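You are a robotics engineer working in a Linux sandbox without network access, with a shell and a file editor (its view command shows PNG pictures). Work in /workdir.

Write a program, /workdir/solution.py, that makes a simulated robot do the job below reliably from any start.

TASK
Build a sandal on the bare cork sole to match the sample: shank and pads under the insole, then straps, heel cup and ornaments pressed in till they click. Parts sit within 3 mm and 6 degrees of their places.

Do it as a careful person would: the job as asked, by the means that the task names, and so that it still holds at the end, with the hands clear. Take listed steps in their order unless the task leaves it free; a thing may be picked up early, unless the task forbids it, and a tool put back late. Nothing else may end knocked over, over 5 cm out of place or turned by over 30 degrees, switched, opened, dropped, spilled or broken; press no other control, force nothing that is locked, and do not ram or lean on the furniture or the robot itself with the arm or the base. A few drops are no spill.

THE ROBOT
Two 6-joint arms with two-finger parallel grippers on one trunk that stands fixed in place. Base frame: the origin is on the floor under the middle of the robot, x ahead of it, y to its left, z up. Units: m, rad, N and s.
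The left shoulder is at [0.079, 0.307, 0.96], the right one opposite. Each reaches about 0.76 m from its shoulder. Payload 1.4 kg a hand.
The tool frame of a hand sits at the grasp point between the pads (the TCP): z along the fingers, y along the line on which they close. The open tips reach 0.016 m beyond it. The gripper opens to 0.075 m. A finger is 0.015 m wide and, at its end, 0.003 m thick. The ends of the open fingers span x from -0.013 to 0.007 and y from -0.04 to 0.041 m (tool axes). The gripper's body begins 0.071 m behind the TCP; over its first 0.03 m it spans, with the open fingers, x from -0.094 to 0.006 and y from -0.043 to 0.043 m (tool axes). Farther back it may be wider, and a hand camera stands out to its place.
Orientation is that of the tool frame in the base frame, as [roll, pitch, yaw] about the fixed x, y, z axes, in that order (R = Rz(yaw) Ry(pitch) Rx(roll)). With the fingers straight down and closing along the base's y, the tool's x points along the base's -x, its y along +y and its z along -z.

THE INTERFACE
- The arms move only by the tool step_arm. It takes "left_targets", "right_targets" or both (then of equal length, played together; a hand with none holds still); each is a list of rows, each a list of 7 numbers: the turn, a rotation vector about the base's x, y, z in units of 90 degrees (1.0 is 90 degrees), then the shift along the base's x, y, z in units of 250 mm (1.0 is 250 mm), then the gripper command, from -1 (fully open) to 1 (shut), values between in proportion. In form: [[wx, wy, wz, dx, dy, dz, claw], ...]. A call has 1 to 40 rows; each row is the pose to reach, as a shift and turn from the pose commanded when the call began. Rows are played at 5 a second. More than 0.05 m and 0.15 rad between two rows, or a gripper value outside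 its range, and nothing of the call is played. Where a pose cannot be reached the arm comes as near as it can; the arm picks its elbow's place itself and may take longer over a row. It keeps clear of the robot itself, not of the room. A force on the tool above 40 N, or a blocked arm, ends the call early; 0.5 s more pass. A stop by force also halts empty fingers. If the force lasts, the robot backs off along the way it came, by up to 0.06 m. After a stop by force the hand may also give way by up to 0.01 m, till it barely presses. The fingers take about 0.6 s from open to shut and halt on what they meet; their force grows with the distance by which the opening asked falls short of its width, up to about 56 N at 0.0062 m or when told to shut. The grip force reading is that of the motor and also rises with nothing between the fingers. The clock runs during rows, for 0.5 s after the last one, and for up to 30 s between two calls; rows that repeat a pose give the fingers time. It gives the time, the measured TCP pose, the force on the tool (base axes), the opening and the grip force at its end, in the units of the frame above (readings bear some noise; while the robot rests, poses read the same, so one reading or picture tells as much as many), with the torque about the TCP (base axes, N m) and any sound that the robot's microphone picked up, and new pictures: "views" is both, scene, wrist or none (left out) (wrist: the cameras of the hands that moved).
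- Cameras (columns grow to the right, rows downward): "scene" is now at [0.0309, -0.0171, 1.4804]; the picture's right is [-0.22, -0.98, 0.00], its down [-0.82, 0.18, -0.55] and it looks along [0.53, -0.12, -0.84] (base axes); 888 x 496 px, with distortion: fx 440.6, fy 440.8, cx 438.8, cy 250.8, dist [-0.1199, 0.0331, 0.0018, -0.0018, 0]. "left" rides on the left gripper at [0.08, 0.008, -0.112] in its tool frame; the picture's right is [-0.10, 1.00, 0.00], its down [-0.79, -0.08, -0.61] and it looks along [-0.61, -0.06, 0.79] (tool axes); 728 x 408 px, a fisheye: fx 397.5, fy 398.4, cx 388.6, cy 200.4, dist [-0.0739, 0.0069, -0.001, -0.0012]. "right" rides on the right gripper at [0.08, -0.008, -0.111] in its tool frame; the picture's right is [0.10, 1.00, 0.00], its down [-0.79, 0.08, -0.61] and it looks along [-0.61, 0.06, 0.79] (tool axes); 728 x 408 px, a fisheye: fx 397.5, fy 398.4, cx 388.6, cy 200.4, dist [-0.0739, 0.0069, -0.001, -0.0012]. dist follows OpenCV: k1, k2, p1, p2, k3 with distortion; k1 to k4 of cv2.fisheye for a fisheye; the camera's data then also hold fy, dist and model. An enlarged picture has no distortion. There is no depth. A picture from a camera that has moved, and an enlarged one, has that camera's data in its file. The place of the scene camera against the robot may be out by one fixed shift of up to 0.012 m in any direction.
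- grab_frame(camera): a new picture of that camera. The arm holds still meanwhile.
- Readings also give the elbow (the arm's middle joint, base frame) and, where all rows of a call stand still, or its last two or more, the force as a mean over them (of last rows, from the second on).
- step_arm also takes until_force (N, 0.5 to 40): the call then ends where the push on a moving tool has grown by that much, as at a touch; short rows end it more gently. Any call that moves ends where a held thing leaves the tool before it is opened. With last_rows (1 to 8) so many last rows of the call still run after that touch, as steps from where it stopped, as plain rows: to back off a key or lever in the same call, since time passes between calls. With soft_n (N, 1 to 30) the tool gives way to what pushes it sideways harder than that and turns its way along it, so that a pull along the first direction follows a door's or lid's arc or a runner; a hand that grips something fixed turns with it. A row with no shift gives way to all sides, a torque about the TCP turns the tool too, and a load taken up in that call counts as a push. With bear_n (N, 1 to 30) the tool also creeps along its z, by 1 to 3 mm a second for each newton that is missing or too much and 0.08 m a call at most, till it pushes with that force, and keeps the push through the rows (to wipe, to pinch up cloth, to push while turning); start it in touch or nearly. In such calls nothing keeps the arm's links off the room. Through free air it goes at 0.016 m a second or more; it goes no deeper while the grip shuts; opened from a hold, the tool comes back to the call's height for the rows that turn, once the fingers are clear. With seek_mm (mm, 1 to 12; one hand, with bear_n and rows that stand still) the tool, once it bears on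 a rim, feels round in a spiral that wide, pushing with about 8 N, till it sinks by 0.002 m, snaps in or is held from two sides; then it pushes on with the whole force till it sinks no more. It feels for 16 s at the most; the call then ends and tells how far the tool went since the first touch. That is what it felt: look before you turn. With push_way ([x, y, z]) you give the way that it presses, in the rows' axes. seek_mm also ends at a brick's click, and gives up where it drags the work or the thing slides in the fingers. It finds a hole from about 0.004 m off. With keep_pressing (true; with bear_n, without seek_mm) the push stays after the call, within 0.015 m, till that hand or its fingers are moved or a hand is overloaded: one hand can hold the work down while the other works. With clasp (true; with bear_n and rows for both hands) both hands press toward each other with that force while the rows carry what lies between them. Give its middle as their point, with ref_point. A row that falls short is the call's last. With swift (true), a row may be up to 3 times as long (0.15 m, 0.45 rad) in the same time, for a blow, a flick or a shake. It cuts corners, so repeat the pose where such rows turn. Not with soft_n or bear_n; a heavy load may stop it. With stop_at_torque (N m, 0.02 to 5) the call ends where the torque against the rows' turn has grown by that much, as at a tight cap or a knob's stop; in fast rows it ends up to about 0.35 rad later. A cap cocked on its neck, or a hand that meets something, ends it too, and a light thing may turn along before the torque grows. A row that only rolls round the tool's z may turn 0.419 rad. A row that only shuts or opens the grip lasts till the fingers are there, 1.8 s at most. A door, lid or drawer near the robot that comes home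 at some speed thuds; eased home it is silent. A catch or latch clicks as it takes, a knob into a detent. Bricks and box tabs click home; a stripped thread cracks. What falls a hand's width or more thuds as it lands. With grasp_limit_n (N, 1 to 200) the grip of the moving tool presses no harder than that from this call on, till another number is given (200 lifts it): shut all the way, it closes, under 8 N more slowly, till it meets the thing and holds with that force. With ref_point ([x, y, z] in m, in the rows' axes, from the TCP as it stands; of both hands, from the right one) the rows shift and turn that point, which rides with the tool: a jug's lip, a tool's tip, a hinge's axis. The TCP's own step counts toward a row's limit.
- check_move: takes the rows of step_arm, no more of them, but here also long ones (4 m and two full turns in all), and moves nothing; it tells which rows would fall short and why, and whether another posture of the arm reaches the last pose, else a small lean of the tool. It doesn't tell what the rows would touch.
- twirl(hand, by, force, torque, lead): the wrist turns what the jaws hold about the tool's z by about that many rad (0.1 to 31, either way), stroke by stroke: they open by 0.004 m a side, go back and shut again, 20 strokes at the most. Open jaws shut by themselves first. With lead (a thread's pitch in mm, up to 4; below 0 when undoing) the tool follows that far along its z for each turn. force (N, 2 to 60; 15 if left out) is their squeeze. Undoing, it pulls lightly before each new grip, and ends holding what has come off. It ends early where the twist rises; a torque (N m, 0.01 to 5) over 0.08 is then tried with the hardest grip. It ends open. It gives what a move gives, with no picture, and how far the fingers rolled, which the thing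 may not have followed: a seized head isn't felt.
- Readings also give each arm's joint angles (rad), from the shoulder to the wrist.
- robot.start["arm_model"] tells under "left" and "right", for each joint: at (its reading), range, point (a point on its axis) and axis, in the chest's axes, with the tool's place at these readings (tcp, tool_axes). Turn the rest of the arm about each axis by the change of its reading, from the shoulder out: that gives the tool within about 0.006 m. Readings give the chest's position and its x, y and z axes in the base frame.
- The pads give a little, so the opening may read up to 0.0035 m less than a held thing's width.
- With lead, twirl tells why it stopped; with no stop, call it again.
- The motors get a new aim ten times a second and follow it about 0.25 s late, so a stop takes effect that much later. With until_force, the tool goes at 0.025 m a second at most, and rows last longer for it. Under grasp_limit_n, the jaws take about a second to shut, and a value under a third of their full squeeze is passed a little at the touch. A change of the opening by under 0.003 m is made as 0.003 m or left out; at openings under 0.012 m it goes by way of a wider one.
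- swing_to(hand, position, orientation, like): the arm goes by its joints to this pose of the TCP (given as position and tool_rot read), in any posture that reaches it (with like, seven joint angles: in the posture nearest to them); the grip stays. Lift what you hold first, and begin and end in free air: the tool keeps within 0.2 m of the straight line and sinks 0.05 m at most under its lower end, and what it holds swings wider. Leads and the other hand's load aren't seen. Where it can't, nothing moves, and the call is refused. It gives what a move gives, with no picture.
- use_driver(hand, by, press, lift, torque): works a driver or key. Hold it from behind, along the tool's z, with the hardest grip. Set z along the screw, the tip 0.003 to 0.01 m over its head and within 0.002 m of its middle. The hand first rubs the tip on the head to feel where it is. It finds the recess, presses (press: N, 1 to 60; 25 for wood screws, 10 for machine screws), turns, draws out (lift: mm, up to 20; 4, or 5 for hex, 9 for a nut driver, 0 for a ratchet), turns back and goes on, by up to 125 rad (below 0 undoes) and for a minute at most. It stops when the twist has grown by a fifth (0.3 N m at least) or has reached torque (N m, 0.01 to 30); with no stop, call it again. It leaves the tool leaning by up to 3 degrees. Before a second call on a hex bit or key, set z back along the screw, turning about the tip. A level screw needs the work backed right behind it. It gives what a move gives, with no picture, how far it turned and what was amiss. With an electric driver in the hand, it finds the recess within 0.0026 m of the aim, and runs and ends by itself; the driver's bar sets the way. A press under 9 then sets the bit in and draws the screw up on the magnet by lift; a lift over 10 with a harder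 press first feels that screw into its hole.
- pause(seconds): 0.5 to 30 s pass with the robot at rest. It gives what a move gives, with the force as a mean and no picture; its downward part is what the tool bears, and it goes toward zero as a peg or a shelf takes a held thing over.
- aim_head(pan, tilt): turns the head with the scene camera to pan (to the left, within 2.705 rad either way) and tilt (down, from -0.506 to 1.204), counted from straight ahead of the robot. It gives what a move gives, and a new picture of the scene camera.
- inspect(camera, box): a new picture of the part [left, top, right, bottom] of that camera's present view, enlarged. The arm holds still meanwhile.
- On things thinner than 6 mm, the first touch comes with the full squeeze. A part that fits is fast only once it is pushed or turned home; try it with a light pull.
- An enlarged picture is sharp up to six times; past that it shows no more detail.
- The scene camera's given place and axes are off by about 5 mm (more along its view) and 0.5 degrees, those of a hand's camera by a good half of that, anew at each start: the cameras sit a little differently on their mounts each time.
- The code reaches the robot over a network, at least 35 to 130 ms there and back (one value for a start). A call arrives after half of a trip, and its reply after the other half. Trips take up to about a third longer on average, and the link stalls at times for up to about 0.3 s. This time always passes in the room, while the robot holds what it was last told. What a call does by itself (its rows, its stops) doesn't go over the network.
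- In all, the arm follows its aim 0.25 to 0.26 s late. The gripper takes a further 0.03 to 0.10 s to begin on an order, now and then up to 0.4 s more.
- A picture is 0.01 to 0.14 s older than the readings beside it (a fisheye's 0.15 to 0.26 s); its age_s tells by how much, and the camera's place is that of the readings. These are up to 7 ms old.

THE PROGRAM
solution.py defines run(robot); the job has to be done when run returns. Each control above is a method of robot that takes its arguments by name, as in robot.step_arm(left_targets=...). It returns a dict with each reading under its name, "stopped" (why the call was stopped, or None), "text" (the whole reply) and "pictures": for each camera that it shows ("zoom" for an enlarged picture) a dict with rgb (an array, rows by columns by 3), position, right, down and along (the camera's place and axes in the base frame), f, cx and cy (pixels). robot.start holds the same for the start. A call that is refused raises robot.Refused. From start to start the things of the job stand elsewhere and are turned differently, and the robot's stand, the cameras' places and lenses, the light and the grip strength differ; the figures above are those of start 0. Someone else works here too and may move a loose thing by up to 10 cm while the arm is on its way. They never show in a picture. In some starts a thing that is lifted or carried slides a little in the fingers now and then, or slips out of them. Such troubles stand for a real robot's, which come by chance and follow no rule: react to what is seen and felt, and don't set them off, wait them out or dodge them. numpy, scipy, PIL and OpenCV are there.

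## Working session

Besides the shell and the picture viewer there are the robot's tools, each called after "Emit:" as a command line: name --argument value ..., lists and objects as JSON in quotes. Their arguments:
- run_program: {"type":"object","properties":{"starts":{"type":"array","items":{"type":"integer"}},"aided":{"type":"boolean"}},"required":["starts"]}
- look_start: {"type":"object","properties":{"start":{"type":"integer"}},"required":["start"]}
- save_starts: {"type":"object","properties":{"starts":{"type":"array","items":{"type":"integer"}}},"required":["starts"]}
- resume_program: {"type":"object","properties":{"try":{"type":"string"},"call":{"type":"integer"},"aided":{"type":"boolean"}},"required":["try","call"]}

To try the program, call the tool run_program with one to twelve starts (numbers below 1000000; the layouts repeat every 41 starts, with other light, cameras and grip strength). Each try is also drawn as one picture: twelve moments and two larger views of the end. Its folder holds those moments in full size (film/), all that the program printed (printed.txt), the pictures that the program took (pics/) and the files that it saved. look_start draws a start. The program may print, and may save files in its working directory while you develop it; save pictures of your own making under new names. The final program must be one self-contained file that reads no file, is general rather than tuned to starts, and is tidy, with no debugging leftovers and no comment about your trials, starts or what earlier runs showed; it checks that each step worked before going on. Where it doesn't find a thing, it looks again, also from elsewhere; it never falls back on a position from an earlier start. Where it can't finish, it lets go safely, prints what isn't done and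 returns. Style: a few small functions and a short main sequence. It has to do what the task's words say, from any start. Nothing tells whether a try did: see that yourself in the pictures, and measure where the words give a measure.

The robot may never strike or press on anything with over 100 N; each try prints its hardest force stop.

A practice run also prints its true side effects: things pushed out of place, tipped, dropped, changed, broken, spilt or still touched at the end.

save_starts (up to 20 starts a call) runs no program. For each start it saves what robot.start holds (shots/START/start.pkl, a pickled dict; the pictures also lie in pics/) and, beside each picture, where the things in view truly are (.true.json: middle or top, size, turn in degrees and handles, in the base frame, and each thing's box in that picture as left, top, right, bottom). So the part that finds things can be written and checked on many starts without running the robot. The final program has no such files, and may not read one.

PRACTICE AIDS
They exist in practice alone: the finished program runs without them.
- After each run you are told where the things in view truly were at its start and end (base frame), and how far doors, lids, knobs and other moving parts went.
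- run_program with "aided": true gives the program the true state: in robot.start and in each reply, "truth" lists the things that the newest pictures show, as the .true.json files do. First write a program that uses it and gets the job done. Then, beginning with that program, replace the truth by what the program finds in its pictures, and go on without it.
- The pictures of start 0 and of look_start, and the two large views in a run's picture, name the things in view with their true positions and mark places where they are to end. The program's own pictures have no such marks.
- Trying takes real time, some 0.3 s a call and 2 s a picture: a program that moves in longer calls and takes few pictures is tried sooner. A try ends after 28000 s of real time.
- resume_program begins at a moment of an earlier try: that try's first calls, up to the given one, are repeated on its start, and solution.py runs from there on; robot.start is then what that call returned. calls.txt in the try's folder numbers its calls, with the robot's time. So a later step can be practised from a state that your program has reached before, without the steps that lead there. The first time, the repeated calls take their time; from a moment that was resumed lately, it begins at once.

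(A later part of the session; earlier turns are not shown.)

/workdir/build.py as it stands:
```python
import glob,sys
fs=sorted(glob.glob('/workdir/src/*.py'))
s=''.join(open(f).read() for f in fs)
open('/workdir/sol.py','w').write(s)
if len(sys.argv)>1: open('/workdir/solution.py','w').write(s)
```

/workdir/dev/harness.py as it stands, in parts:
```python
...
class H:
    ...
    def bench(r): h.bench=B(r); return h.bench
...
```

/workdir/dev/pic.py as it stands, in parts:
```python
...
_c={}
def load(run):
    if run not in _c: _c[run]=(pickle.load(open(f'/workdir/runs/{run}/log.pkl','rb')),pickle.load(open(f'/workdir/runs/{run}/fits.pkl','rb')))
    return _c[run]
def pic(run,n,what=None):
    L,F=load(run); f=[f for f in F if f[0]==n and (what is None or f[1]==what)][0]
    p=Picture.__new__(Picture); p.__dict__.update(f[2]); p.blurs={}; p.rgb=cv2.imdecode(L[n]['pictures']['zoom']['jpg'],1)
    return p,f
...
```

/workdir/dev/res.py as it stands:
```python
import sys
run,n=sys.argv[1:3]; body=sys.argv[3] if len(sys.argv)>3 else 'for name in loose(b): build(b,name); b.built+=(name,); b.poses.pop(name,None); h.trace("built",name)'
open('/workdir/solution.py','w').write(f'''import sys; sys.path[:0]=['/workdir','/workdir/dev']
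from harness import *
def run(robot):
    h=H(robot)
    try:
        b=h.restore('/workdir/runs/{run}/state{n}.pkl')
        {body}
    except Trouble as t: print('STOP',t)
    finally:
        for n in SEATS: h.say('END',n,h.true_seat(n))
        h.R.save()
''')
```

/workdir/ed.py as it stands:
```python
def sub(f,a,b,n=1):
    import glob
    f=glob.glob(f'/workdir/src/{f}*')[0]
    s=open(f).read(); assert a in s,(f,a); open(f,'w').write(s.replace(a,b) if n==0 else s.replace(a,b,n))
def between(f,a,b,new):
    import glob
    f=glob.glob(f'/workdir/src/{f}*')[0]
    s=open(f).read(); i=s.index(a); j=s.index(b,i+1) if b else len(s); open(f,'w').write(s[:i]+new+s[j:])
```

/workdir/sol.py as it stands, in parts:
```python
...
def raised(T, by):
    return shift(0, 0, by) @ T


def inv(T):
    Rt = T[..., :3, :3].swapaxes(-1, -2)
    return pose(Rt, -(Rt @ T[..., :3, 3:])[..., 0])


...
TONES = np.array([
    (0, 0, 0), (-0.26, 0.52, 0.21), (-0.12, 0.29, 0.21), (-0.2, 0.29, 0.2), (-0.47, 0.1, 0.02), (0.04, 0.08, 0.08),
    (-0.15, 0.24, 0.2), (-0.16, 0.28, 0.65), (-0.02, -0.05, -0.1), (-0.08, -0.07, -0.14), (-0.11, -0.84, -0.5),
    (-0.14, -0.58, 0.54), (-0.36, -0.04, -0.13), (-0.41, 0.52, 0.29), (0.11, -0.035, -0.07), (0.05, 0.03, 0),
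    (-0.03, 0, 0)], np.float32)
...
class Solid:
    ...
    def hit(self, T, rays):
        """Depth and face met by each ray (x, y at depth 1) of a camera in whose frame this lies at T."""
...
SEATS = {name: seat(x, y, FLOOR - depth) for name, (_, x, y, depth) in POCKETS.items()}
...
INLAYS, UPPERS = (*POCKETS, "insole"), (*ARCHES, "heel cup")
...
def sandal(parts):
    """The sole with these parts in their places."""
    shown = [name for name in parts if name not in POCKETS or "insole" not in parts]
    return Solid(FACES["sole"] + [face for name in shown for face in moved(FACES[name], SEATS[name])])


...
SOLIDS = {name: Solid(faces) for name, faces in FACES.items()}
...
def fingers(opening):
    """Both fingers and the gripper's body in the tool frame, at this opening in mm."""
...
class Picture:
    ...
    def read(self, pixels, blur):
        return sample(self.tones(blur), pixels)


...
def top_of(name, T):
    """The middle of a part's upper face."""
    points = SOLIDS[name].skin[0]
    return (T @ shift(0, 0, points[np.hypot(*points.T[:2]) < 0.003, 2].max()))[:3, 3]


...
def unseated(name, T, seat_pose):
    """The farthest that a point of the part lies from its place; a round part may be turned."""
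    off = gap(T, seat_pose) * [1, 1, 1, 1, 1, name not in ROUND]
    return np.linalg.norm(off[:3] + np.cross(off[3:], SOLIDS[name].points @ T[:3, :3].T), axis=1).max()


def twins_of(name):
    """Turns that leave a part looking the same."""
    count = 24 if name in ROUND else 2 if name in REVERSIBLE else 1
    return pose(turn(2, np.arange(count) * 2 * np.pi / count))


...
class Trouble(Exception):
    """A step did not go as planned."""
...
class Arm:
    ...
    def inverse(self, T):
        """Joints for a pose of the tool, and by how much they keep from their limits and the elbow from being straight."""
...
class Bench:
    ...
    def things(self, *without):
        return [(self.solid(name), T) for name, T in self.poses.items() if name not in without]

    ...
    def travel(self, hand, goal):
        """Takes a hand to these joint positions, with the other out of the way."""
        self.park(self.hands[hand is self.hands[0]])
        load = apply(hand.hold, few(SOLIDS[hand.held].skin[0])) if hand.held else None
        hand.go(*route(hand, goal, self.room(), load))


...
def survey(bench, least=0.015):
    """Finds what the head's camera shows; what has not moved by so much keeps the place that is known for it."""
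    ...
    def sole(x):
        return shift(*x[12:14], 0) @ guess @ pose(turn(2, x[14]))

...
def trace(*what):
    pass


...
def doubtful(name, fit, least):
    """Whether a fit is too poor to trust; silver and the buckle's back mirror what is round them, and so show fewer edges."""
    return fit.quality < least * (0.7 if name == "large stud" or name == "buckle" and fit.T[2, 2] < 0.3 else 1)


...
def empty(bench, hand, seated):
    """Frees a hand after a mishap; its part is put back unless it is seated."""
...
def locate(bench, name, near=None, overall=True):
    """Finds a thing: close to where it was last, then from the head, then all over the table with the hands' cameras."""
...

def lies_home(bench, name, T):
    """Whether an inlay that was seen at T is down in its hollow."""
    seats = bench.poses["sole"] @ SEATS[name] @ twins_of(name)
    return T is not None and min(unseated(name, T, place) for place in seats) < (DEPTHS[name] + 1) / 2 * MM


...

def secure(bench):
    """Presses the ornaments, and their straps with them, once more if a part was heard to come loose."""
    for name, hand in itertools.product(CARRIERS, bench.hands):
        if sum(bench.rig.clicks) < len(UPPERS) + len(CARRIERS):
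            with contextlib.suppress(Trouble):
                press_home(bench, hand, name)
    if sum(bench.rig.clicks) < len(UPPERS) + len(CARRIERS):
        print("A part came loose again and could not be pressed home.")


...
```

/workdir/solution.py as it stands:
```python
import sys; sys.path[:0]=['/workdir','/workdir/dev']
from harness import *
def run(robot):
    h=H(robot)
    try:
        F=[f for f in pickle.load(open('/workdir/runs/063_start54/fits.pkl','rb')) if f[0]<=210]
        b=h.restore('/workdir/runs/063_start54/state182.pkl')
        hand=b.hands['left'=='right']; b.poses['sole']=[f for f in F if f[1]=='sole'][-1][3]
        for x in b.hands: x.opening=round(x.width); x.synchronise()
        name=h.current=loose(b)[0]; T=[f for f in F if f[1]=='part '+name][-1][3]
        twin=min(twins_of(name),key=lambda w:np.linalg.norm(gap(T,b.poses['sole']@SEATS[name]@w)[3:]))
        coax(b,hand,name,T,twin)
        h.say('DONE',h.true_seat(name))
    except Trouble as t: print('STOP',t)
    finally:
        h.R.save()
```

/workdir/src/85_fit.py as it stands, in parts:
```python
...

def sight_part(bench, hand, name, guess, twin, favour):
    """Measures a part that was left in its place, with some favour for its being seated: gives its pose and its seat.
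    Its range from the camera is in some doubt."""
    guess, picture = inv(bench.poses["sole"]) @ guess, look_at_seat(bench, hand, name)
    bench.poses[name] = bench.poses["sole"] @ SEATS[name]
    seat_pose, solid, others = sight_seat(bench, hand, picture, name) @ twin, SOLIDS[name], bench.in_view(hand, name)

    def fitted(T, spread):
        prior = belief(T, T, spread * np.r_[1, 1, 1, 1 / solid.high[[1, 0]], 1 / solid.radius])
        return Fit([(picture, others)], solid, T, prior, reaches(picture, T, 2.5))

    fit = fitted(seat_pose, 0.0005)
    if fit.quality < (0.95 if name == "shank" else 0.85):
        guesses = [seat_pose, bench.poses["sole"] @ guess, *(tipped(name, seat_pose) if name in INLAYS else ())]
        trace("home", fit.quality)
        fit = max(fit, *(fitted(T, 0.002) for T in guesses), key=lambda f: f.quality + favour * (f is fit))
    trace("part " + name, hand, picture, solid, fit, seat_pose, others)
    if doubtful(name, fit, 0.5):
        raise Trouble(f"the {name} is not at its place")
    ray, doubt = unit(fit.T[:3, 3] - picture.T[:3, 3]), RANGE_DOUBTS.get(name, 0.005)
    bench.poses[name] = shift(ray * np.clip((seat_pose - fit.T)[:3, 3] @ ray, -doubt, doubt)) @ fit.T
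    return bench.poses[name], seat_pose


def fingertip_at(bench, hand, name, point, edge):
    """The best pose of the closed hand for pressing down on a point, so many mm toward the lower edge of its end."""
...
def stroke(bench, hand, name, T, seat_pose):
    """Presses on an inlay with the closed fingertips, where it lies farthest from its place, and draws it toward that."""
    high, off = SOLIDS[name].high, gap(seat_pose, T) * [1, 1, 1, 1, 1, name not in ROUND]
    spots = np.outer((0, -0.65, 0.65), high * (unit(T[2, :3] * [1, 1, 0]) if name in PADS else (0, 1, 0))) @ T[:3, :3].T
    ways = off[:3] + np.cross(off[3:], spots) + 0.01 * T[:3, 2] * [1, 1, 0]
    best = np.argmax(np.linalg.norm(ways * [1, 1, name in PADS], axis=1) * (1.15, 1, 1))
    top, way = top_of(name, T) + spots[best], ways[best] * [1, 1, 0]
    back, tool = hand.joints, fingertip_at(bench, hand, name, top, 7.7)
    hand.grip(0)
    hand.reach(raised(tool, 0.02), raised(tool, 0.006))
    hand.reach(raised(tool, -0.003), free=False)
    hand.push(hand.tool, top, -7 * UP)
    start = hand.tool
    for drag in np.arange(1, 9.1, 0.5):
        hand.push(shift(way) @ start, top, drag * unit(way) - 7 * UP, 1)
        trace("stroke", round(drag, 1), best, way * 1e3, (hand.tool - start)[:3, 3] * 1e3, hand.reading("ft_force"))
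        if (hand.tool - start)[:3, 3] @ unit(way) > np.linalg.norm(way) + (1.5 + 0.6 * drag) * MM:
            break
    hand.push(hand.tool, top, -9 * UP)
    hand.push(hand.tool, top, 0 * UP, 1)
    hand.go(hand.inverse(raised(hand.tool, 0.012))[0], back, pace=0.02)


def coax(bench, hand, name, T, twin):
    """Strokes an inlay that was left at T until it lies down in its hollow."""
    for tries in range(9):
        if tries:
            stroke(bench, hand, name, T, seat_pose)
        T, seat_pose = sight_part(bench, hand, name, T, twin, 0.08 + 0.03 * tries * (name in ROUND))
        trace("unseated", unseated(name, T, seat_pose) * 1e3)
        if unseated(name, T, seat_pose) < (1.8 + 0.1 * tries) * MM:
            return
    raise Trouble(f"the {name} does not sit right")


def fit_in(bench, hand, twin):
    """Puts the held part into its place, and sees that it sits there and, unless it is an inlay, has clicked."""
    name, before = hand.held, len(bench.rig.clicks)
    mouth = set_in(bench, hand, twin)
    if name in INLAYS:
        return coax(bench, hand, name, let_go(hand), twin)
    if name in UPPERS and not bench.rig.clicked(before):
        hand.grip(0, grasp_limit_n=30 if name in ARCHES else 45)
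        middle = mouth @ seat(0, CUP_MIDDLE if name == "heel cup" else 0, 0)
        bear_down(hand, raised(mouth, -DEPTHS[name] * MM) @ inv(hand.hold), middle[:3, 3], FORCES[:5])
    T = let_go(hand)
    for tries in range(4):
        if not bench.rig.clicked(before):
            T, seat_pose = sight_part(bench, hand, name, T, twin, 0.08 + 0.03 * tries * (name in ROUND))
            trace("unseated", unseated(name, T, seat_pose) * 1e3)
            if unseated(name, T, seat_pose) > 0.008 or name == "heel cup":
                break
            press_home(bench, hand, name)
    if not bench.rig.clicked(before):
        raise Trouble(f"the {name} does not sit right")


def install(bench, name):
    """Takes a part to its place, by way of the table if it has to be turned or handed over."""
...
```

```bash
cd /workdir && cat src/10_geom.py; cat src/60_plan.py | sed -n 1,130p
```

```text
import contextlib
import copy
import functools
import itertools

import cv2
import numpy as np
from scipy import ndimage, sparse
from scipy.interpolate import CubicSpline
from scipy.optimize import least_squares
from scipy.spatial.transform import Rotation

MM = 0.001
UP = np.array([0.0, 0.0, 1.0])


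# ---------------------------------------------------------------- geometry

def turn(axis, angle):
    """Rotation matrices about axis 0, 1 or 2."""
    angle = np.asarray(angle, float)
    i, j = (axis + 1) % 3, (axis + 2) % 3
    R = np.zeros(angle.shape + (3, 3))
    R[..., axis, axis] = 1
    R[..., i, i] = R[..., j, j] = np.cos(angle)
    R[..., j, i] = np.sin(angle)
    R[..., i, j] = -np.sin(angle)
    return R


def pose(R=np.eye(3), p=(0, 0, 0)):
    R, p = np.asarray(R, float), np.asarray(p, float)
    T = np.zeros(np.broadcast_shapes(R.shape[:-2], p.shape[:-1]) + (4, 4))
    T[..., :3, :3], T[..., :3, 3], T[..., 3, 3] = R, p, 1
    return T


def shift(*p):
    return pose(p=np.ravel(p))


def backed(tool, by):
    return tool @ shift(0, 0, -by)


def raised(T, by):
    return shift(0, 0, by) @ T


def inv(T):
    Rt = T[..., :3, :3].swapaxes(-1, -2)
    return pose(Rt, -(Rt @ T[..., :3, 3:])[..., 0])


def apply(T, points):
    return points @ T[..., :3, :3].swapaxes(-1, -2) + T[..., None, :3, 3]


def unit(v):
    return v / (np.linalg.norm(v, axis=-1, keepdims=True) + 1e-12)


def few(points):
    return points[::max(1, len(points) // 150)]


def rotvec(R):
    return Rotation.from_matrix(R[..., :3, :3]).as_rotvec()


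def gap(A, B):
    """Shift and turn (6 numbers, in the parent's axes) that take pose B to pose A."""
    return np.r_[A[:3, 3] - B[:3, 3], rotvec(A[:3, :3] @ B[:3, :3].T)]


def nudged(T, d):
    return pose(Rotation.from_rotvec(d[3:]).as_matrix() @ T[:3, :3], T[:3, 3] + d[:3])


# ---------------------------------------------------------------- solids

(TABLE, LEATHER, CORK, PIT, BLACK, BEIGE, WOOD, GOLD, SILVER, STEEL, BLUE, GREEN, FINGER, SHADE, CARD, THREAD,
 MIRROR) = range(17)
TONES = np.array([
    (0, 0, 0), (-0.26, 0.52, 0.21), (-0.12, 0.29, 0.21), (-0.2, 0.29, 0.2), (-0.47, 0.1, 0.02), (0.04, 0.08, 0.08),
    (-0.15, 0.24, 0.2), (-0.16, 0.28, 0.65), (-0.02, -0.05, -0.1), (-0.08, -0.07, -0.14), (-0.11, -0.84, -0.5),
    (-0.14, -0.58, 0.54), (-0.36, -0.04, -0.13), (-0.41, 0.52, 0.29), (0.11, -0.035, -0.07), (0.05, 0.03, 0),
    (-0.03, 0, 0)], np.float32)


def area_vector(loop):
    return np.cross(loop, np.roll(loop, -1, axis=0)).sum(0) / 2


def loft(rings, material, caps=True):
    """Faces of the solid that runs through these rings of points (mm)."""
    rings = np.asarray(rings, float)
    sides = np.stack([rings[:-1], np.roll(rings[:-1], -1, 1), np.roll(rings[1:], -1, 1), rings[1:]], 2)
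    loops = list(sides.reshape(-1, 4, 3)) + [rings[0][::-1], rings[-1]]
    way = 1 if sum(area_vector(loop) @ loop.mean(0) for loop in loops) > 0 else -1
    return [(material, [loop[::way]]) for loop in (loops if caps else loops[:-2])]


def level(outline, z):
    return np.c_[outline, np.full(len(outline), z)]


def prism(outline, low, high, material, caps=True):
    return loft([level(outline, low), level(outline, high)], material, caps)


def pit(outline, low, high, material):
    """Walls of a hollow."""
    return [(material, [loop[::-1]]) for _, (loop,) in prism(outline, low, high, material, caps=False)]


def flat(outline, z, material, holes=()):
    loop = level(outline, z)
    return [(material, [loop[::1 if area_vector(loop)[2] > 0 else -1]] + [level(h, z) for h in holes])]


def oblong(w, h, x=0, y=0, r=0, steps=4):
    corners = np.array([[1, 1], [-1, 1], [-1, -1], [1, -1]]) * [w / 2 - r, h / 2 - r] + [x, y]
    if not r:
        return corners
    a = (np.arange(4)[:, None] + np.linspace(0, 1, steps + 1)) * np.pi / 2
    return (corners[:, None] + r * np.stack([np.cos(a), np.sin(a)], -1)).reshape(-1, 2)


def circle(r, x=0, y=0, n=24):
    a = np.arange(n) * 2 * np.pi / n
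    return np.c_[x + r * np.cos(a), y + r * np.sin(a)]


def lathe(profile, material, n=24, x=0):
    return loft([level(circle(r, x, 0, n), z) for r, z in profile], material)


def curve(points, count):
    """A smooth line through the points."""
    run = np.r_[0, np.cumsum(np.linalg.norm(np.diff(points, axis=0), axis=1))]
    return CubicSpline(run, points)(np.interp(np.linspace(0, len(run) - 1, count), np.arange(len(run)), run))


def moved(faces, T):
    return [(m, [loop @ T[:3, :3].T + T[:3, 3] / MM for loop in loops]) for m, loops in faces]


def loop_normals(loop):
    return unit(np.roll(loop, -1, 0) - np.roll(loop, 1, 0))[:, ::-1] * [1, -1]


def normals_of(line):
    d = unit(np.gradient(line[:, :2], axis=0))
    return np.c_[d[:, 1], -d[:, 0]]


class Solid:
    """Flat faces with their colours, and the edges where they meet."""

    def __init__(self, faces):
        self.faces = faces
        self.material = np.array([m for m, _ in faces])
        self.normal = unit(np.array([area_vector(loops[0]) for _, loops in faces]))
        self.anchor = np.array([loops[0].mean(0) for _, loops in faces]) * MM
        loops = [(f, loop) for f, (_, ls) in enumerate(faces) for loop in ls]
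        ends = np.concatenate([np.stack([loop, np.roll(loop, -1, 0)], 1) for _, loop in loops])
        owner = np.concatenate([np.full(len(loop), f) for f, loop in loops])
        ids = np.unique(ends.reshape(-1, 3).round(4) + 0.0, axis=0, return_inverse=True)[1].reshape(-1, 2)
        _, self.first, edge = np.unique(np.sort(ids, 1), axis=0, return_index=True, return_inverse=True)
        self.ends = ends[self.first] * MM
        self.sides = np.stack([owner[self.first]] * 2, 1)
        self.sides[edge.ravel(), 1] = owner
        self.rims = sparse.csr_matrix((np.ones(len(owner), np.float32), (owner, edge.ravel())))
        a, b = self.sides.T
        self.sharp = (a == b) | (self.material[a] != self.material[b]) | ((self.normal[a] * self.normal[b]).sum(1) < 0.8)
        self.points = np.unique(self.ends.reshape(-1, 3), axis=0)
        self.low, self.high = self.points.min(0), self.points.max(0)
        self.middle = (self.low + self.high) / 2
        self.radius = np.linalg.norm(self.points - self.middle, axis=1).max()

    def skin(self):
        """Points on the surface, about a millimetre apart, and their materials."""
        points, materials = [], []
        for (material, loops), n in zip(self.faces, self.normal):
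            u = unit(loops[0][1] - loops[0][0])
            axes = np.stack([u, np.cross(n, u)])
            plane = [(loop - loops[0][0]) @ axes.T for loop in loops]
            low, size = plane[0].min(0), np.ptp(plane[0], axis=0) + 1e-6
            cells = np.ceil(size).astype(int)
            mask = cv2.fillPoly(np.zeros(cells[::-1] + 1, np.uint8),
                                [np.rint((p - low) / size * cells).astype(np.int32) for p in plane], 1)
            points.append((np.argwhere(mask)[:, ::-1] * size / cells + low) @ axes + loops[0][0])
            materials.append(np.full(len(points[-1]), material))
        points = np.concatenate(points)
        keep = np.unique(np.rint(points / 0.9).astype(int) @ [1, 1000, 1000000], return_index=True)[1]
        return points[keep] * MM, np.concatenate(materials)[keep]

    def hit(self, T, rays):
        """Depth and face met by each ray (x, y at depth 1) of a camera in whose frame this lies at T."""
        depth, face = np.full(len(rays), np.inf), np.full(len(rays), -1)
        ends = apply(T, self.ends)
        if ends[..., 2].max() < 0.02:
            return depth, face
        ends = (ends[..., :2] / np.maximum(ends[..., 2:], 0.005)).astype(np.float32)
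        near = np.flatnonzero(((rays >= ends.min((0, 1))) & (rays <= ends.max((0, 1)))).all(1))
        (x0, y0), (x1, y1) = ends.transpose(1, 2, 0)[..., None]
        x, y = rays[near].T.astype(np.float32)
        crossed = ((y0 > y) != (y1 > y)) & (((x1 - x0) * (y - y0) > (y1 - y0) * (x - x0)) == (y1 > y0))
        normal = self.normal @ T[:3, :3].T
        offset = (normal * apply(T, self.anchor)).sum(1)
        front = np.flatnonzero(offset < 0)
        f, r = np.nonzero((self.rims[front] @ crossed.astype(np.float32)).astype(np.int8) & 1)
        f, r = front[f], near[r]
        z = np.abs(offset[f] / ((normal[f, :2] * rays[r]).sum(1) + normal[f, 2] + 1e-12))
        order = np.argsort(-z)
        depth[r[order]], face[r[order]] = z[order], f[order]
        return depth, face


# ---------------------------------------------------------------- planning

LEANS, STANDOFF = range(-50, 51, 10), 0.035
STOP_TILTS = {**dict.fromkeys(UPPERS, (0, 90)), **{name: TILTS[name][1:2] for name in STUDS}}
HALF_TURNS = {"heel cup": (120,), "buckle": (74, 180), **dict.fromkeys(STUDS, (90,))}
SIGHT_LINE = np.linspace((80, 0, -112), (45, 0, -35), 4) * MM


@functools.lru_cache(maxsize=80)
def hand_balls(opening):
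    """Balls (x, y, z, radius) that stand for the gripper, in the tool frame."""
    depths = np.r_[16:-24:-4, -24:-63:-9.5]
    front, back, inner, outer = (np.interp(-depths, -np.array(FINGER_RINGS)[:, 0], v) for v in np.array(FINGER_RINGS).T[1:])
    edges = [(front, outer), (back, np.minimum(outer, inner + 3)), ((front + back) / 2, outer / 2 + 1)]
    balls = [np.c_[x, side * (opening / 2 + y), depths, (16 - depths) / 20] for x, y in edges for side in (-1, 1)]
    balls.append(np.c_[tips(opening) / MM, np.zeros(4)])
    balls.append([(-92, side * (opening / 2 + y), -54, 2) for side in (-1, 1) for y in (4, 16, 28)])
    balls.append([(x, y, -75, 12) for x in (-88, -44, 0) for y in np.linspace(-1, 1, 5) * max(35, opening / 2 + 15)])
    balls.append([(85, 0, -115, 23), (45, 0, -115, 24), (-44, 0, -115, 38), (-44, 0, -155, 38)])
    return np.concatenate(balls) * MM


class Room:
    """Distances to the things on the table, to the wall, to the furniture beside the table and to the robot's plate."""
    CELL, LAYERS = 0.002, 80

    def __init__(self, table, things):
        self.table, self.corner = table, np.r_[table[0] - 0.04, TABLE_Z]
        heights = np.zeros(((TABLE_SIZE + 0.08) / self.CELL).astype(int))
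        for solid, T in things:
            points = (apply(T, solid.skin[0]) - self.corner) / self.CELL
            cells = np.clip(np.rint(points[:, :2]).astype(int), 0, np.array(heights.shape) - 1)
            np.maximum.at(heights, tuple(cells.T), points[:, 2] - 1)
        layers = [np.full(heights.shape, 0.06, np.float32)]
        for k in range(self.LAYERS):
            across = (cv2.distanceTransform((heights <= k).astype(np.uint8), cv2.DIST_L2, 3) - 0.5) * self.CELL
            layers.append(np.minimum(across, layers[-1] + 0.8 * self.CELL))
        self.field = np.stack(layers[1:], -1)

    def distances(self, points):
        """From the things, from the surroundings and from the table's top."""
        x, y, z = np.moveaxis(points, -1, 0)
        cells = np.clip(np.rint((points - self.corner) / self.CELL).astype(int), 0, np.array(self.field.shape) - 1)
        things = self.field[tuple(np.moveaxis(cells, -1, 0))] + np.maximum(z - TABLE_Z - self.LAYERS * self.CELL, 0)
        inside = np.minimum(y - self.table[0, 1], self.table[1, 1] - y)
        beside = np.minimum(np.max([inside + 0.045, z - 0.99, 0.12 - x], 0), np.max([inside + 0.11, z - 1.25, 0.26 - x], 0))
        plate = np.hypot(np.maximum(x - 0.16, 0), np.maximum(np.abs(z - 0.84) - 0.045, 0)) - 0.002
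        return np.array([things, np.min([beside, self.table[1, 0] - x, plate], 0), z - TABLE_Z])

    def distance(self, points):
        return self.distances(points)[:2].min(0)

    def clearances(self, arm, joints, balls):
        """The least of each of those distances for an arm in these postures."""
        T, points, axes = arm.chain(joints)
        links = np.stack([points[:, 2], points[:, 2:4].mean(1), points[:, 3], points[:, 4] + 0.062 * axes[:, 4],
                          points[:, 4] - 0.04 * axes[:, 4]], 1)
        centres = np.concatenate([apply(T, balls[:, :3]), links], 1).astype(np.float32)
        return (self.distances(centres) - np.r_[balls[:, 3], 0.055, 0.05, 0.05, 0.04, 0.04]).min(-1)

    def clearance(self, arm, joints, balls):
        """Least distance of an arm from everything but the table, and its least height over that."""
        things, around, height = self.clearances(arm, joints, balls)
        return np.minimum(things, around), height


class Grasp:
    """A way to hold a part: the tool's pose in the part's frame, and the width between the fingers (mm)."""

    def __init__(self, name, flip, centre, axis, lean, ahead=-UP, spare=5, floor=None, wall=False, pinch=None, cost=0.0,
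                 final=True):
        self.cost, self.final, self.width = cost, final, np.inf
        for _ in range(4 if wall else 1):
            y = unit(np.array(axis, float))
            z = Rotation.from_rotvec(y * np.radians(lean)).apply(unit(ahead - y * (y @ ahead)))
            R = np.c_[np.cross(y, z) * flip, y * flip, z]
            self.T = pose(R, (np.array(centre) - 13 * z) * MM)
            if floor is not None:
                self.T[2, 3] += floor * MM - apply(self.T, tips(0))[:, 2].min()
            held = self.between(name, 20 if wall else 80)
            if len(held) < 12:
                return
            if wall:
                normal = R @ np.linalg.svd(held - held.mean(0), full_matrices=False)[2][2]
                axis = normal * np.sign(normal @ y)
        low, high = held[:, 1].min(), held[:, 1].max()
        if pinch is not None:
            off = abs(apply(self.T, held[held[:, 1] > high - 0.3] * MM)[:, 1].mean() / MM - pinch)
            if off > 2:
                return
        self.T, self.away = self.T @ shift(0, (low + high) / 2 * MM, 0), unit(-z - 2 * ahead) @ R
        if held[:, 2].min() > -50 and (high - low < 8.5 or not wall):
            self.width, self.opening = high - low, round(min(OPEN, high - low + 2 * spare))

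    def entries(self, askew):
        """Poses of the tool in which to shut the fingers: a thin part turns into line when it is pinched askew."""
        angles = np.array([-0.42, -0.21, 0.21, 0.42]) * min(1, 10 / self.width)
        turns = np.r_[turn(0, angles), turn(2, angles)] if askew else np.eye(3)[None]
        return self.T @ shift(0, 0, 0.013) @ pose(turns) @ shift(0, 0, -0.013)

    def between(self, name, reach):
        """Points of the part (mm, tool frame) that lie in the fingers' way."""
        x, y, z = points = apply(inv(self.T), SOLIDS[name].skin[0]).T / MM
        rings = np.array(FINGER_RINGS)
        back, outer = (np.interp(-z, -rings[:, 0], rings[:, k]) for k in (2, 4))
        return points.T[(z < 17) & (x < 7.5) & (x > np.minimum(back, -7.5)) & (np.abs(y) < reach / 2 + outer)]


def strap_grasps(name):
    """From above by the edges; by the wall while it lies on an edge; and by a leg, aslant, to stand it up."""
    (line, normals), edge = arch_of(name), SLOTS[name][3] / 2 + 3
    yield from (dict(centre=(0, 0, line[:, 1].max() - 5), axis=(0, 1, 0), lean=lean, spare=4) for lean in LEANS)
    legs = [(0, z, slant) for z in (11, 13, 17, 24, 32) for slant in (-45, 43, 47, 51, 53) if z < 0.5 * line[:, 1].max()]
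    walls = [(i, line[i, 1], slant) for i in np.linspace(1, len(line) // 2, 5).astype(int) for slant in range(-45, 46, 15)]
    for (i, z, slant), side in itertools.product(legs + walls, (1, -1)):
        yield dict(centre=(line[i, 0], side * (edge - (edge / 2 - 3 if slant > 30 else 9)), z), lean=side * slant, wall=True,
                   axis=(normals[i, 0], 0, normals[i, 1]), ahead=np.array([0, -side, 0]), spare=6, final=False)


def cup_grasps(_):
    """Across both sides, where a press bears on all tabs alike; across the front, to stand it up; or by the rim."""
    for y, lean in itertools.product((11, 14, 17, 20), LEANS):
        yield dict(centre=(0, y, 38), axis=(1, 0, 0), lean=lean, pinch=CUP_MIDDLE)
    for lean in range(-180, 46, 15):
        yield dict(centre=(0, 35, 24), axis=(1, 0, 0), lean=lean, final=False)
    wall = curve(mirrored(CUP_WALL), 29)
    for i, lean in itertools.product((2, 5, 8, 11, 14, 17, 20, 23, 26), range(-75, 76, 15)):
        yield dict(centre=wall[i] - 8 * UP, axis=(*normals_of(wall)[i], 0), lean=lean, spare=4, wall=True, cost=2,
```

```bash
cd /workdir/dev && cat > absent.py <<'E'
from pic import *
import os
def paleness(picture, things):
    """How far the colour seen on the first of these things is from that of cork toward its own; the second gives the cast."""
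    pixels = np.mgrid[:picture.size[0]:8, :picture.size[1]:8].reshape(2, -1).T
    depths, faces = zip(*(solid.hit(inv(picture.T) @ T, (pixels - picture.centre) / picture.f) for solid, T in things))
    nearest, tones = np.argmin(depths, 0), picture.read(pixels[None], 1.5)[0]
    own, cast = (np.median((tones - TONES[things[k][0].material[faces[k]]])[(nearest == k) & (faces[k] >= 0)], 0) for k in (0, 1))
    way = (TONES[CORK] - TONES[things[0][0].material[0]])
    return (own - cast) @ way / (way @ way)
for d in sorted(glob.glob('/workdir/runs/06[03]*')+glob.glob('/workdir/runs/057*')):
    run=os.path.basename(d)
    try: L,F=load(run)
    except Exception: continue
    out=[]
    for src,name,built in (('part shank','forefoot pad',('shank',)),('part shank','heel pad',('shank',)),('part forefoot pad','insole',('shank','heel pad','forefoot pad')),('calibration','shank',()),
       *[('part '+n,n,INLAYS[:i]) for i,n in enumerate(INLAYS)]):
        fs=[f for f in F if f[1]==src]
        if not fs: continue
        n=fs[-1][0]; p,f=pic(run,n,src)
        S=f[3] if src=='calibration' else [g for g in F if g[0]==n and g[1]=='sole'][-1][3]
        solid=SOLIDS[name]; T=S@SEATS[name] if src!='part '+name else f[3]; others=[(sandal(built),S),(fingers(round(f[6],1)),f[5])]
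        out.append(f'{name[:3]} {paleness(p,[(solid,raised(T,0.0005))]+others):5.2f}')
    print(run,*out); sys.modules['pic']._c.clear()
E
python3 absent.py 2>&1 | grep -v -i warn
```

```text
057_start0 for  1.04 hee  1.03 ins  0.90 sha  1.04 sha  0.05 hee  0.01 for  0.05 ins  0.66
057_start10 for  1.01 hee  1.02 ins  0.93 sha  1.03 sha  0.02 hee  0.01 for -0.01 ins  0.15
057_start11 for  1.04 hee  1.03 ins  1.06 sha  1.02 sha  0.02 hee  0.04 for  0.02 ins  0.09
057_start3 sha  1.04
057_start4 for  1.02 hee  0.99 ins  0.97 sha  1.05 sha  0.02 hee  0.07 for -0.00 ins  0.07
057_start5 for  1.03 hee  1.02 ins  1.12 sha  1.01 sha  0.02 hee  0.06 for -0.00 ins  0.19
057_start6 sha  1.03
057_start7 for  1.01 hee  0.99 ins  1.06 sha  1.02 sha  0.01 hee  0.08 for -0.01 ins  0.11
057_start9 for  1.01 hee  0.99 ins  1.01 sha  1.04 sha  0.00 hee -0.02 for -0.03 ins  0.29
060_start2 for  1.01 hee  1.04 ins  0.94 sha  0.99 sha  0.01 hee -0.00 for -0.03 ins  0.16
060_start23 for  1.02 hee  1.02 ins  1.17 sha  0.99 sha  0.01 hee -0.02 for  0.04 ins  0.17
060_start24 for  1.03 hee  1.03 ins  0.93 sha  1.00 sha  0.00 hee -0.03 for -0.01 ins  0.16
060_start25 for  1.01 hee  1.00 ins  0.97 sha  1.01 sha  0.01 hee  0.01 for -0.02 ins  0.15
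060_start26 for  1.02 hee  0.99 ins  1.09 sha  1.06 sha  0.02 hee  0.04 for -0.01 ins  0.17
060_start28 for  1.01 hee  0.99 ins  1.04 sha  1.03 sha  0.02 hee  0.04 for -0.02 ins  0.18
060_start29 for  1.02 hee  1.04 ins  1.02 sha  1.04 sha -0.00 hee -0.02 for -0.02 ins  0.14
060_start8 for  1.02 hee  1.00 ins  0.97 sha  1.01 sha -0.00 hee -0.03 for -0.01 ins  0.14
063_start41 for  1.04 hee  1.03 ins  0.89 sha  1.05 sha  0.03 hee -0.01 for  0.01 ins  0.75
063_start45 for  1.01 hee  1.00 ins  1.00 sha  1.02 sha  0.01 hee -0.01 for -0.02 ins  0.41
063_start48 for  1.01 hee  0.99 ins  0.97 sha  1.02 sha  0.02 hee -0.03 for -0.03 ins  0.06
063_start50 for  1.01 hee  1.00 ins  0.96 sha  1.07 sha -0.00 hee  0.01 for  0.00 ins  0.27
063_start54 for  1.01 hee  1.01 ins  0.96 sha  1.03 sha -0.01 hee -0.02 for -0.02 ins  0.08
063_start58 for  1.01 hee  0.98 sha  1.02 sha  0.02
063_start61 for  1.01 hee  1.03 ins  0.96 sha  1.05 sha  0.01 hee -0.02 for  0.00 ins  0.31
063_start68 for  1.04 hee  1.01 ins  1.06 sha  1.07 sha  0.01 hee  0.00 for  0.02 ins  0.11
```

```bash
cd /workdir/dev && python3 - <<'E'
s=open('absent.py').read()
s=s.replace("[(nearest == k) & (faces[k] >= 0)]","[(nearest == k) & (faces[k] >= 0) & (things[k][0].normal[faces[k], 2] > 0.9)]")
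open('absent.py','w').write(s)
E
python3 absent.py 2>&1 | grep -v -i warn | awk '{print $1,$6,$7,$(NF-1),$NF}' | paste - - 
```

```text
057_start0 ins 1.09 ins 0.77	057_start10 ins 1.19 ins 0.15
057_start11 ins 1.12 ins 0.10	057_start3   sha 1.04
057_start4 ins 1.04 ins 0.08	057_start5 ins 1.17 ins 0.21
057_start6   sha 1.04	057_start7 ins 1.10 ins 0.12
057_start9 ins 1.16 ins 0.29	060_start2 ins 1.13 ins 0.16
060_start23 ins 1.18 ins 0.19	060_start24 ins 1.25 ins 0.16
060_start25 ins 1.13 ins 0.14	060_start26 ins 1.10 ins 0.17
060_start28 ins 1.08 ins 0.18	060_start29 ins 1.14 ins 0.14
060_start8 ins 1.15 ins 0.14	063_start41 ins 1.13 ins 0.87
063_start45 ins 1.10 ins 0.47	063_start48 ins 1.11 ins 0.06
063_start50 ins 1.11 ins 0.28	063_start54 ins 1.10 ins 0.10
063_start58 sha 1.02 sha 0.02	063_start61 ins 1.18 ins 0.30
063_start68 ins 1.08 ins 0.13	
```

```bash
cd /workdir/dev && sed -i 's/way = (TONES\[CORK\] - TONES\[things\[0\]\[0\].material\[0\]\])/way = (TONES[CORK] - TONES[things[0][0].material[0]]) * [0, 1, 1]/' absent.py && python3 absent.py 2>&1 | grep -v -i warn | awk '{print $1,$6,$7,$(NF-1),$NF}' | paste - - ; ls ../runs/063_start41/*part_insole*
```

```text
057_start0 ins 1.05 ins 0.76	057_start10 ins 1.19 ins 0.12
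057_start11 ins 1.11 ins 0.04	057_start3   sha 1.02
057_start4 ins 0.99 ins 0.04	057_start5 ins 1.18 ins 0.19
057_start6   sha 1.02	057_start7 ins 1.08 ins 0.10
057_start9 ins 1.17 ins 0.35	060_start2 ins 1.16 ins 0.15
060_start23 ins 1.19 ins 0.15	060_start24 ins 1.27 ins 0.14
060_start25 ins 1.12 ins 0.14	060_start26 ins 1.08 ins 0.17
060_start28 ins 1.09 ins 0.16	060_start29 ins 1.16 ins 0.11
060_start8 ins 1.17 ins 0.15	063_start41 ins 1.11 ins 0.84
063_start45 ins 1.09 ins 0.45	063_start48 ins 1.08 ins 0.02
063_start50 ins 1.11 ins 0.33	063_start54 ins 1.10 ins 0.10
063_start58 sha 1.01 sha 0.01	063_start61 ins 1.17 ins 0.36
063_start68 ins 1.10 ins 0.14	
../runs/063_start41/f0418_part_insole.jpg
../runs/063_start41/f0432_part_insole.jpg
../runs/063_start41/f0445_part_insole.jpg
```

View /workdir/runs/063_start41/f0445_part_insole.jpg

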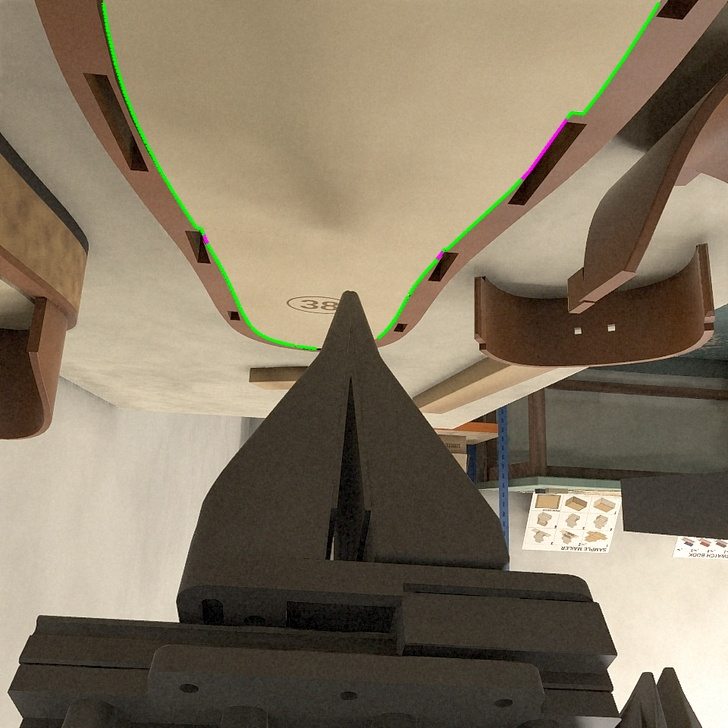

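```bash
cd /workdir && grep -n -A12 -E "^def (twins_of|unseated|top_of|perched|settled)" src/40_find.py src/60_plan.py | cut -d- -f3- | cut -c1-170 | head -90
```

```text
src/40_find.py:28:def top_of(name, T):
    """The middle of a part's upper face."""
    points = SOLIDS[name].skin[0]
    return (T @ shift(0, 0, points[np.hypot(*points.T[:2]) < 0.003, 2].max()))[:3, 3]


def lowest(name, T):
    """Height of a thing's lowest point over the table."""
    return apply(T, SOLIDS[name].points)[:, 2].min() - TABLE_Z


def tilt_of(T):
    return np.degrees(np.arccos(np.clip(T[2, 2], -1, 1)))

src/40_find.py:43:def settled(name, T):
    """The resting pose that is nearest to T."""
    x, y, _ = middle_of(name, T)
    tilt = -tilt_of(T) if name == "heel cup" and T[2, 1] < 0 else tilt_of(T)
    tilt = min(TILTS.get(name, (0,)), key=lambda t: abs(t - tilt))
    yaw = np.arctan2(T[0, 2], -T[1, 2]) if 0 < tilt < 180 else np.arctan2(T[1, 0], T[0, 0])
    return lying(name, tilt, x, y, yaw, min(levels_of(name), key=lambda level: abs(level - lowest(name, T))))


def afloat(name, T):
    """The pose T, raised if it seems to be sunk into the table."""
    return raised(T, max(0, -lowest(name, T)))


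src/40_find.py:57:def perched(name, T):
    """Whether a part lies on or against another thing."""
    rest = settled(name, T)
    heights = np.sort(apply(np.array([afloat(name, T), rest]), SOLIDS[name].points)[..., 2])
    return name in SEATS and (np.abs(heights[0] - heights[1]).max() > 0.007 or abs(tilt_of(T) - tilt_of(rest)) > 12)


src/40_find.py:64:def unseated(name, T, seat_pose):
    """The farthest that a point of the part lies from its place; a round part may be turned."""
    off = gap(T, seat_pose) * [1, 1, 1, 1, 1, name not in ROUND]
    return np.linalg.norm(off[:3] + np.cross(off[3:], SOLIDS[name].points @ T[:3, :3].T), axis=1).max()


src/40_find.py:70:def twins_of(name):
    """Turns that leave a part looking the same."""
    count = 24 if name in ROUND else 2 if name in REVERSIBLE else 1
    return pose(turn(2, np.arange(count) * 2 * np.pi / count))


def levels_of(name):
    return (SUPPORTS[name][1], 0.0) if name in SUPPORTS else (0.0,)


def yaws_of(name, tilt, step):
    if name == "sign" or name in ROUND and tilt % 180 == 0:
        return np.zeros(1)
```

```bash
cd /workdir && python3 - <<'E'
from ed import *
sub('85','''def sight_part(bench''','''def corky(picture, things):
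    """Whether the top of the first of these things looks more like the cork of the second than like itself."""
    pixels = np.mgrid[:picture.size[0]:8, :picture.size[1]:8].reshape(2, -1).T
    depths, faces = zip(*(solid.hit(inv(picture.T) @ T, (pixels - picture.centre) / picture.f) for solid, T in things))
    tones, casts = picture.read(pixels[None], 1.5)[0], []
    for k, (solid, _) in enumerate(things[:2]):
        shown = (np.argmin(depths, 0) == k) & (faces[k] >= 0) & (solid.normal[faces[k], 2] > 0.9)
        if shown.sum() < 10:
            return False
        casts.append(np.median((tones - TONES[solid.material[faces[k]]])[shown], 0))
    way = (TONES[CORK] - TONES[things[0][0].material[0]]) * [0, 1, 1]
    return (casts[0] - casts[1]) @ way > 0.7 * way @ way


def sight_part(bench''')
sub('85','''    if doubtful(name, fit, 0.5):
        raise Trouble(f"the {name} is not at its place")''','''    things = [(solid, raised(fit.T, 0.001)), (bench.solid("sole"), bench.poses["sole"]), others[-1]]
    if doubtful(name, fit, 0.5) or name in POCKETS and corky(picture, things):
        raise Trouble(f"the {name} is not at its place")''')
sub('85','''    top, way = top_of(name, T) + spots[best], ways[best] * [1, 1, 0]
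''','''    top, way = top_of(name, T) + spots[best], ways[best] * [1, 1, 0] * (2.5 if name == "shank" else 1)
''')
between('85','def coax(','def fit_in(','''def coax(bench, hand, name, T, twin, slack=0.0):
    """Strokes an inlay that was left at T until it lies down in its hollow."""
    for tries in range(9):
        if tries:
            stroke(bench, hand, name, T, seat_pose)
        T, seat_pose = sight_part(bench, hand, name, T, twin, 0.03 if name == "shank" else 0.08 + 0.03 * tries * (name in ROUND))
        trace("unseated", unseated(name, T, seat_pose) * 1e3)
        if unseated(name, T, seat_pose) < (1.8 + 0.1 * tries * (name != "shank")) * MM + slack:
            return
    raise Trouble(f"the {name} does not sit right")


''')
between('90','def lies_home(','def secure(','''def recover(bench, name, T, within, slack):
    """Coaxes an inlay that was seen at T into its hollow, if it is no farther than this from there; tells whether it did."""
    seat_pose = bench.poses["sole"] @ SEATS[name]
    twin = min(twins_of(name), key=lambda twin: np.linalg.norm(gap(T, seat_pose @ twin)))
    if name not in INLAYS or unseated(name, T, seat_pose @ twin) > within:
        return False
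    hand, bench.poses[name] = min(bench.hands, key=lambda hand: np.linalg.norm(hand.base - T[:3, 3])), T
    hand.opening, tool = 0, fingertip_at(bench, hand, name, top_of(name, T), 0)
    bench.travel(hand, hand.inverse(raised(tool, 0.025))[0])
    coax(bench, hand, name, T, twin, slack)
    return True


def attempt(bench, name, last, tries):
    """One try at a part that was last seen in this pose against the sole."""
    if "sole" in bench.strayed:
        survey(bench)
        bench.strayed.remove("sole")
    last = None if last is None else bench.poses["sole"] @ last
    if tries % 2 and last is not None and recover(bench, name, last, 0.02, 0.2 * (tries - 1) * MM):
        return
    locate(bench, name, last, overall=tries % 3 != 2)
    if not (tries and recover(bench, name, bench.poses[name], 0.008 if name == "insole" else 0.003, 0.2 * tries * MM)):
        install(bench, name)


def build(bench, name):
    """Installs one part, and starts on it afresh after any mishap."""
    last, before = None, len(bench.rig.clicks)
    for hand in bench.hands:
        hand.tried, hand.failed = [], []
    for tries in range(10):
        try:
            return attempt(bench, name, last, tries)
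        except MISHAPS as trouble:
            print(f"{name}: {trouble}")
            trace("TROUBLE", trouble)
            if isinstance(trouble, Missing) and tries > 3:
                break
        clicked = name not in INLAYS and bench.rig.clicked(before)
        for hand in bench.hands:
            hand.tried, hand.failed = [], [*hand.failed, *hand.tried]
            if hand.held:
                empty(bench, hand, clicked)
        if clicked:
            return
        last = inv(bench.poses["sole"]) @ bench.poses.pop(name) if name in bench.poses else last
        bench.strayed.add(name)
    raise Trouble(f"the {name} could not be fitted")


''')
E
grep -n "strayed" src/*.py | cut -c1-150
```

```text
src/70_bench.py:11:        self.table, self.poses, self.built, self.strayed = None, {}, (), set()
src/70_bench.py:269:    fit = refit(bench, hand, picture, name, reach, 0.88 if name in bench.strayed else 0.65)
src/70_bench.py:270:    if doubtful(name, fit, 0.45 if name in bench.strayed else 0.55):
src/80_work.py:119:    bench.strayed |= {name} & set(CARRIERS)
src/85_fit.py:29:        bench.strayed.add("sole")
src/90_main.py:35:    if "sole" in bench.strayed:
src/90_main.py:37:        bench.strayed.remove("sole")
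src/90_main.py:67:        bench.strayed.add(name)
```

```bash
cd /workdir && python3 build.py && grep -h -E "CHECKPOINT|TROUBLE" runs/063_start68/trace.txt | tail -8 | cut -c1-120; echo; grep -h -E "CHECKPOINT|TROUBLE" runs/063_start58/trace.txt | tail -8 | cut -c1-120; echo; grep -h -E "CHECKPOINT|TROUBLE" runs/063_start48/trace.txt | tail -8 | cut -c1-120; python3 dev/res.py 063_start68 539
```

```text
[298] CHECKPOINT forefoot pad t 557.4 wall 506
[340] CHECKPOINT insole t 630.2 wall 585
[402] CHECKPOINT toe strap t 745.5 wall 681
[472] CHECKPOINT wide strap t 880.4 wall 789
[539] CHECKPOINT instep strap t 1019.2 wall 941
[542] TROUBLE the heel cup is not where it was
[599] TROUBLE the heel cup is nowhere to be seen
[644] TROUBLE the heel cup is nowhere to be seen

[59] CHECKPOINT calibrated t 115.5 wall 136
[115] CHECKPOINT shank t 242.6 wall 250
[158] TROUBLE the heel pad is nowhere to be seen
[200] TROUBLE the heel pad is nowhere to be seen
[232] TROUBLE the heel pad is nowhere to be seen

[209] CHECKPOINT insole t 398.7 wall 396
[267] CHECKPOINT toe strap t 509.4 wall 496
[281] TROUBLE it slipped out of the fingers
[352] CHECKPOINT wide strap t 687.2 wall 668
[404] CHECKPOINT instep strap t 789.4 wall 762
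[410] TROUBLE the heel cup is not where it was
[460] TROUBLE it slipped out of the fingers
[502] TROUBLE the heel cup is nowhere to be seen
```

Emit:
resume_program --try "063_start68" --call 539 --aided true

```text
start 68: the program ran to its end; ended at 1629 s after 252 calls; force stops 0; side effects: none; picture: runs/074_start68/film.png
truly, at the start (base frame, m): cork sole middle [0.515, 0.22, 0.757], turned 93.0 degrees; shoe shank middle [0.665, 0.427, 0.755], turned 156.0 degrees; heel pad middle [0.57, 0.363, 0.744], turned 93.0 degrees; forefoot pad middle [0.633, 0.338, 0.744], turned -86.0 degrees; leather insole middle [0.463, 0.441, 0.756], turned -176.0 degrees; heel cup middle [0.505, 0.072, 0.763], turned -29.0 degrees; toe strap middle [0.411, 0.103, 0.749], turned 113.0 degrees; wide strap middle [0.492, -0.316, 0.757], turned 125.0 degrees; instep strap middle [0.449, -0.152, 0.753], turned -33.0 degrees; small dome stud middle [0.581, -0.251, 0.747], turned 87.0 degrees; sandal buckle middle [0.73, -0.157, 0.762], turned 174.0 degrees; large dome stud middle [0.545, -0.063, 0.747], turned -81.0 degrees; insole rest middle [0.464, 0.442, 0.747], turned -86.0 degrees; ornament stand middle [0.692, -0.152, 0.749], turned -96.0 degrees
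truly, at the end (base frame, m): cork sole middle [0.51, 0.221, 0.757], turned 94.0 degrees; shoe shank middle [0.527, 0.22, 0.768], turned 94.0 degrees; heel pad middle [0.599, 0.227, 0.766], turned 48.0 degrees; forefoot pad middle [0.456, 0.217, 0.766], turned -86.0 degrees; leather insole middle [0.51, 0.221, 0.773], turned 94.0 degrees; heel cup middle [0.609, 0.228, 0.793], turned 94.0 degrees; toe strap middle [0.436, 0.218, 0.782], turned 94.0 degrees; wide strap middle [0.48, 0.218, 0.791], turned 94.0 degrees; instep strap middle [0.532, 0.221, 0.802], turned 94.0 degrees; small dome stud middle [0.436, 0.218, 0.802], turned 159.0 degrees; sandal buckle middle [0.48, 0.218, 0.818], turned 94.0 degrees; large dome stud middle [0.532, 0.221, 0.842], turned -108.0 degrees; finished sandal middle [0.724, 0.162, 0.795], turned -180.0 degrees; insole rest middle [0.464, 0.442, 0.747], turned -86.0 degrees; shank block middle [0.665, 0.427, 0.746], turned -114.0 degrees; sample sign middle [0.74, -0.055, 0.765], turned -90.0 degrees
heel cup: the heel cup is not where it was
buckle: the buckle is not where it was
```

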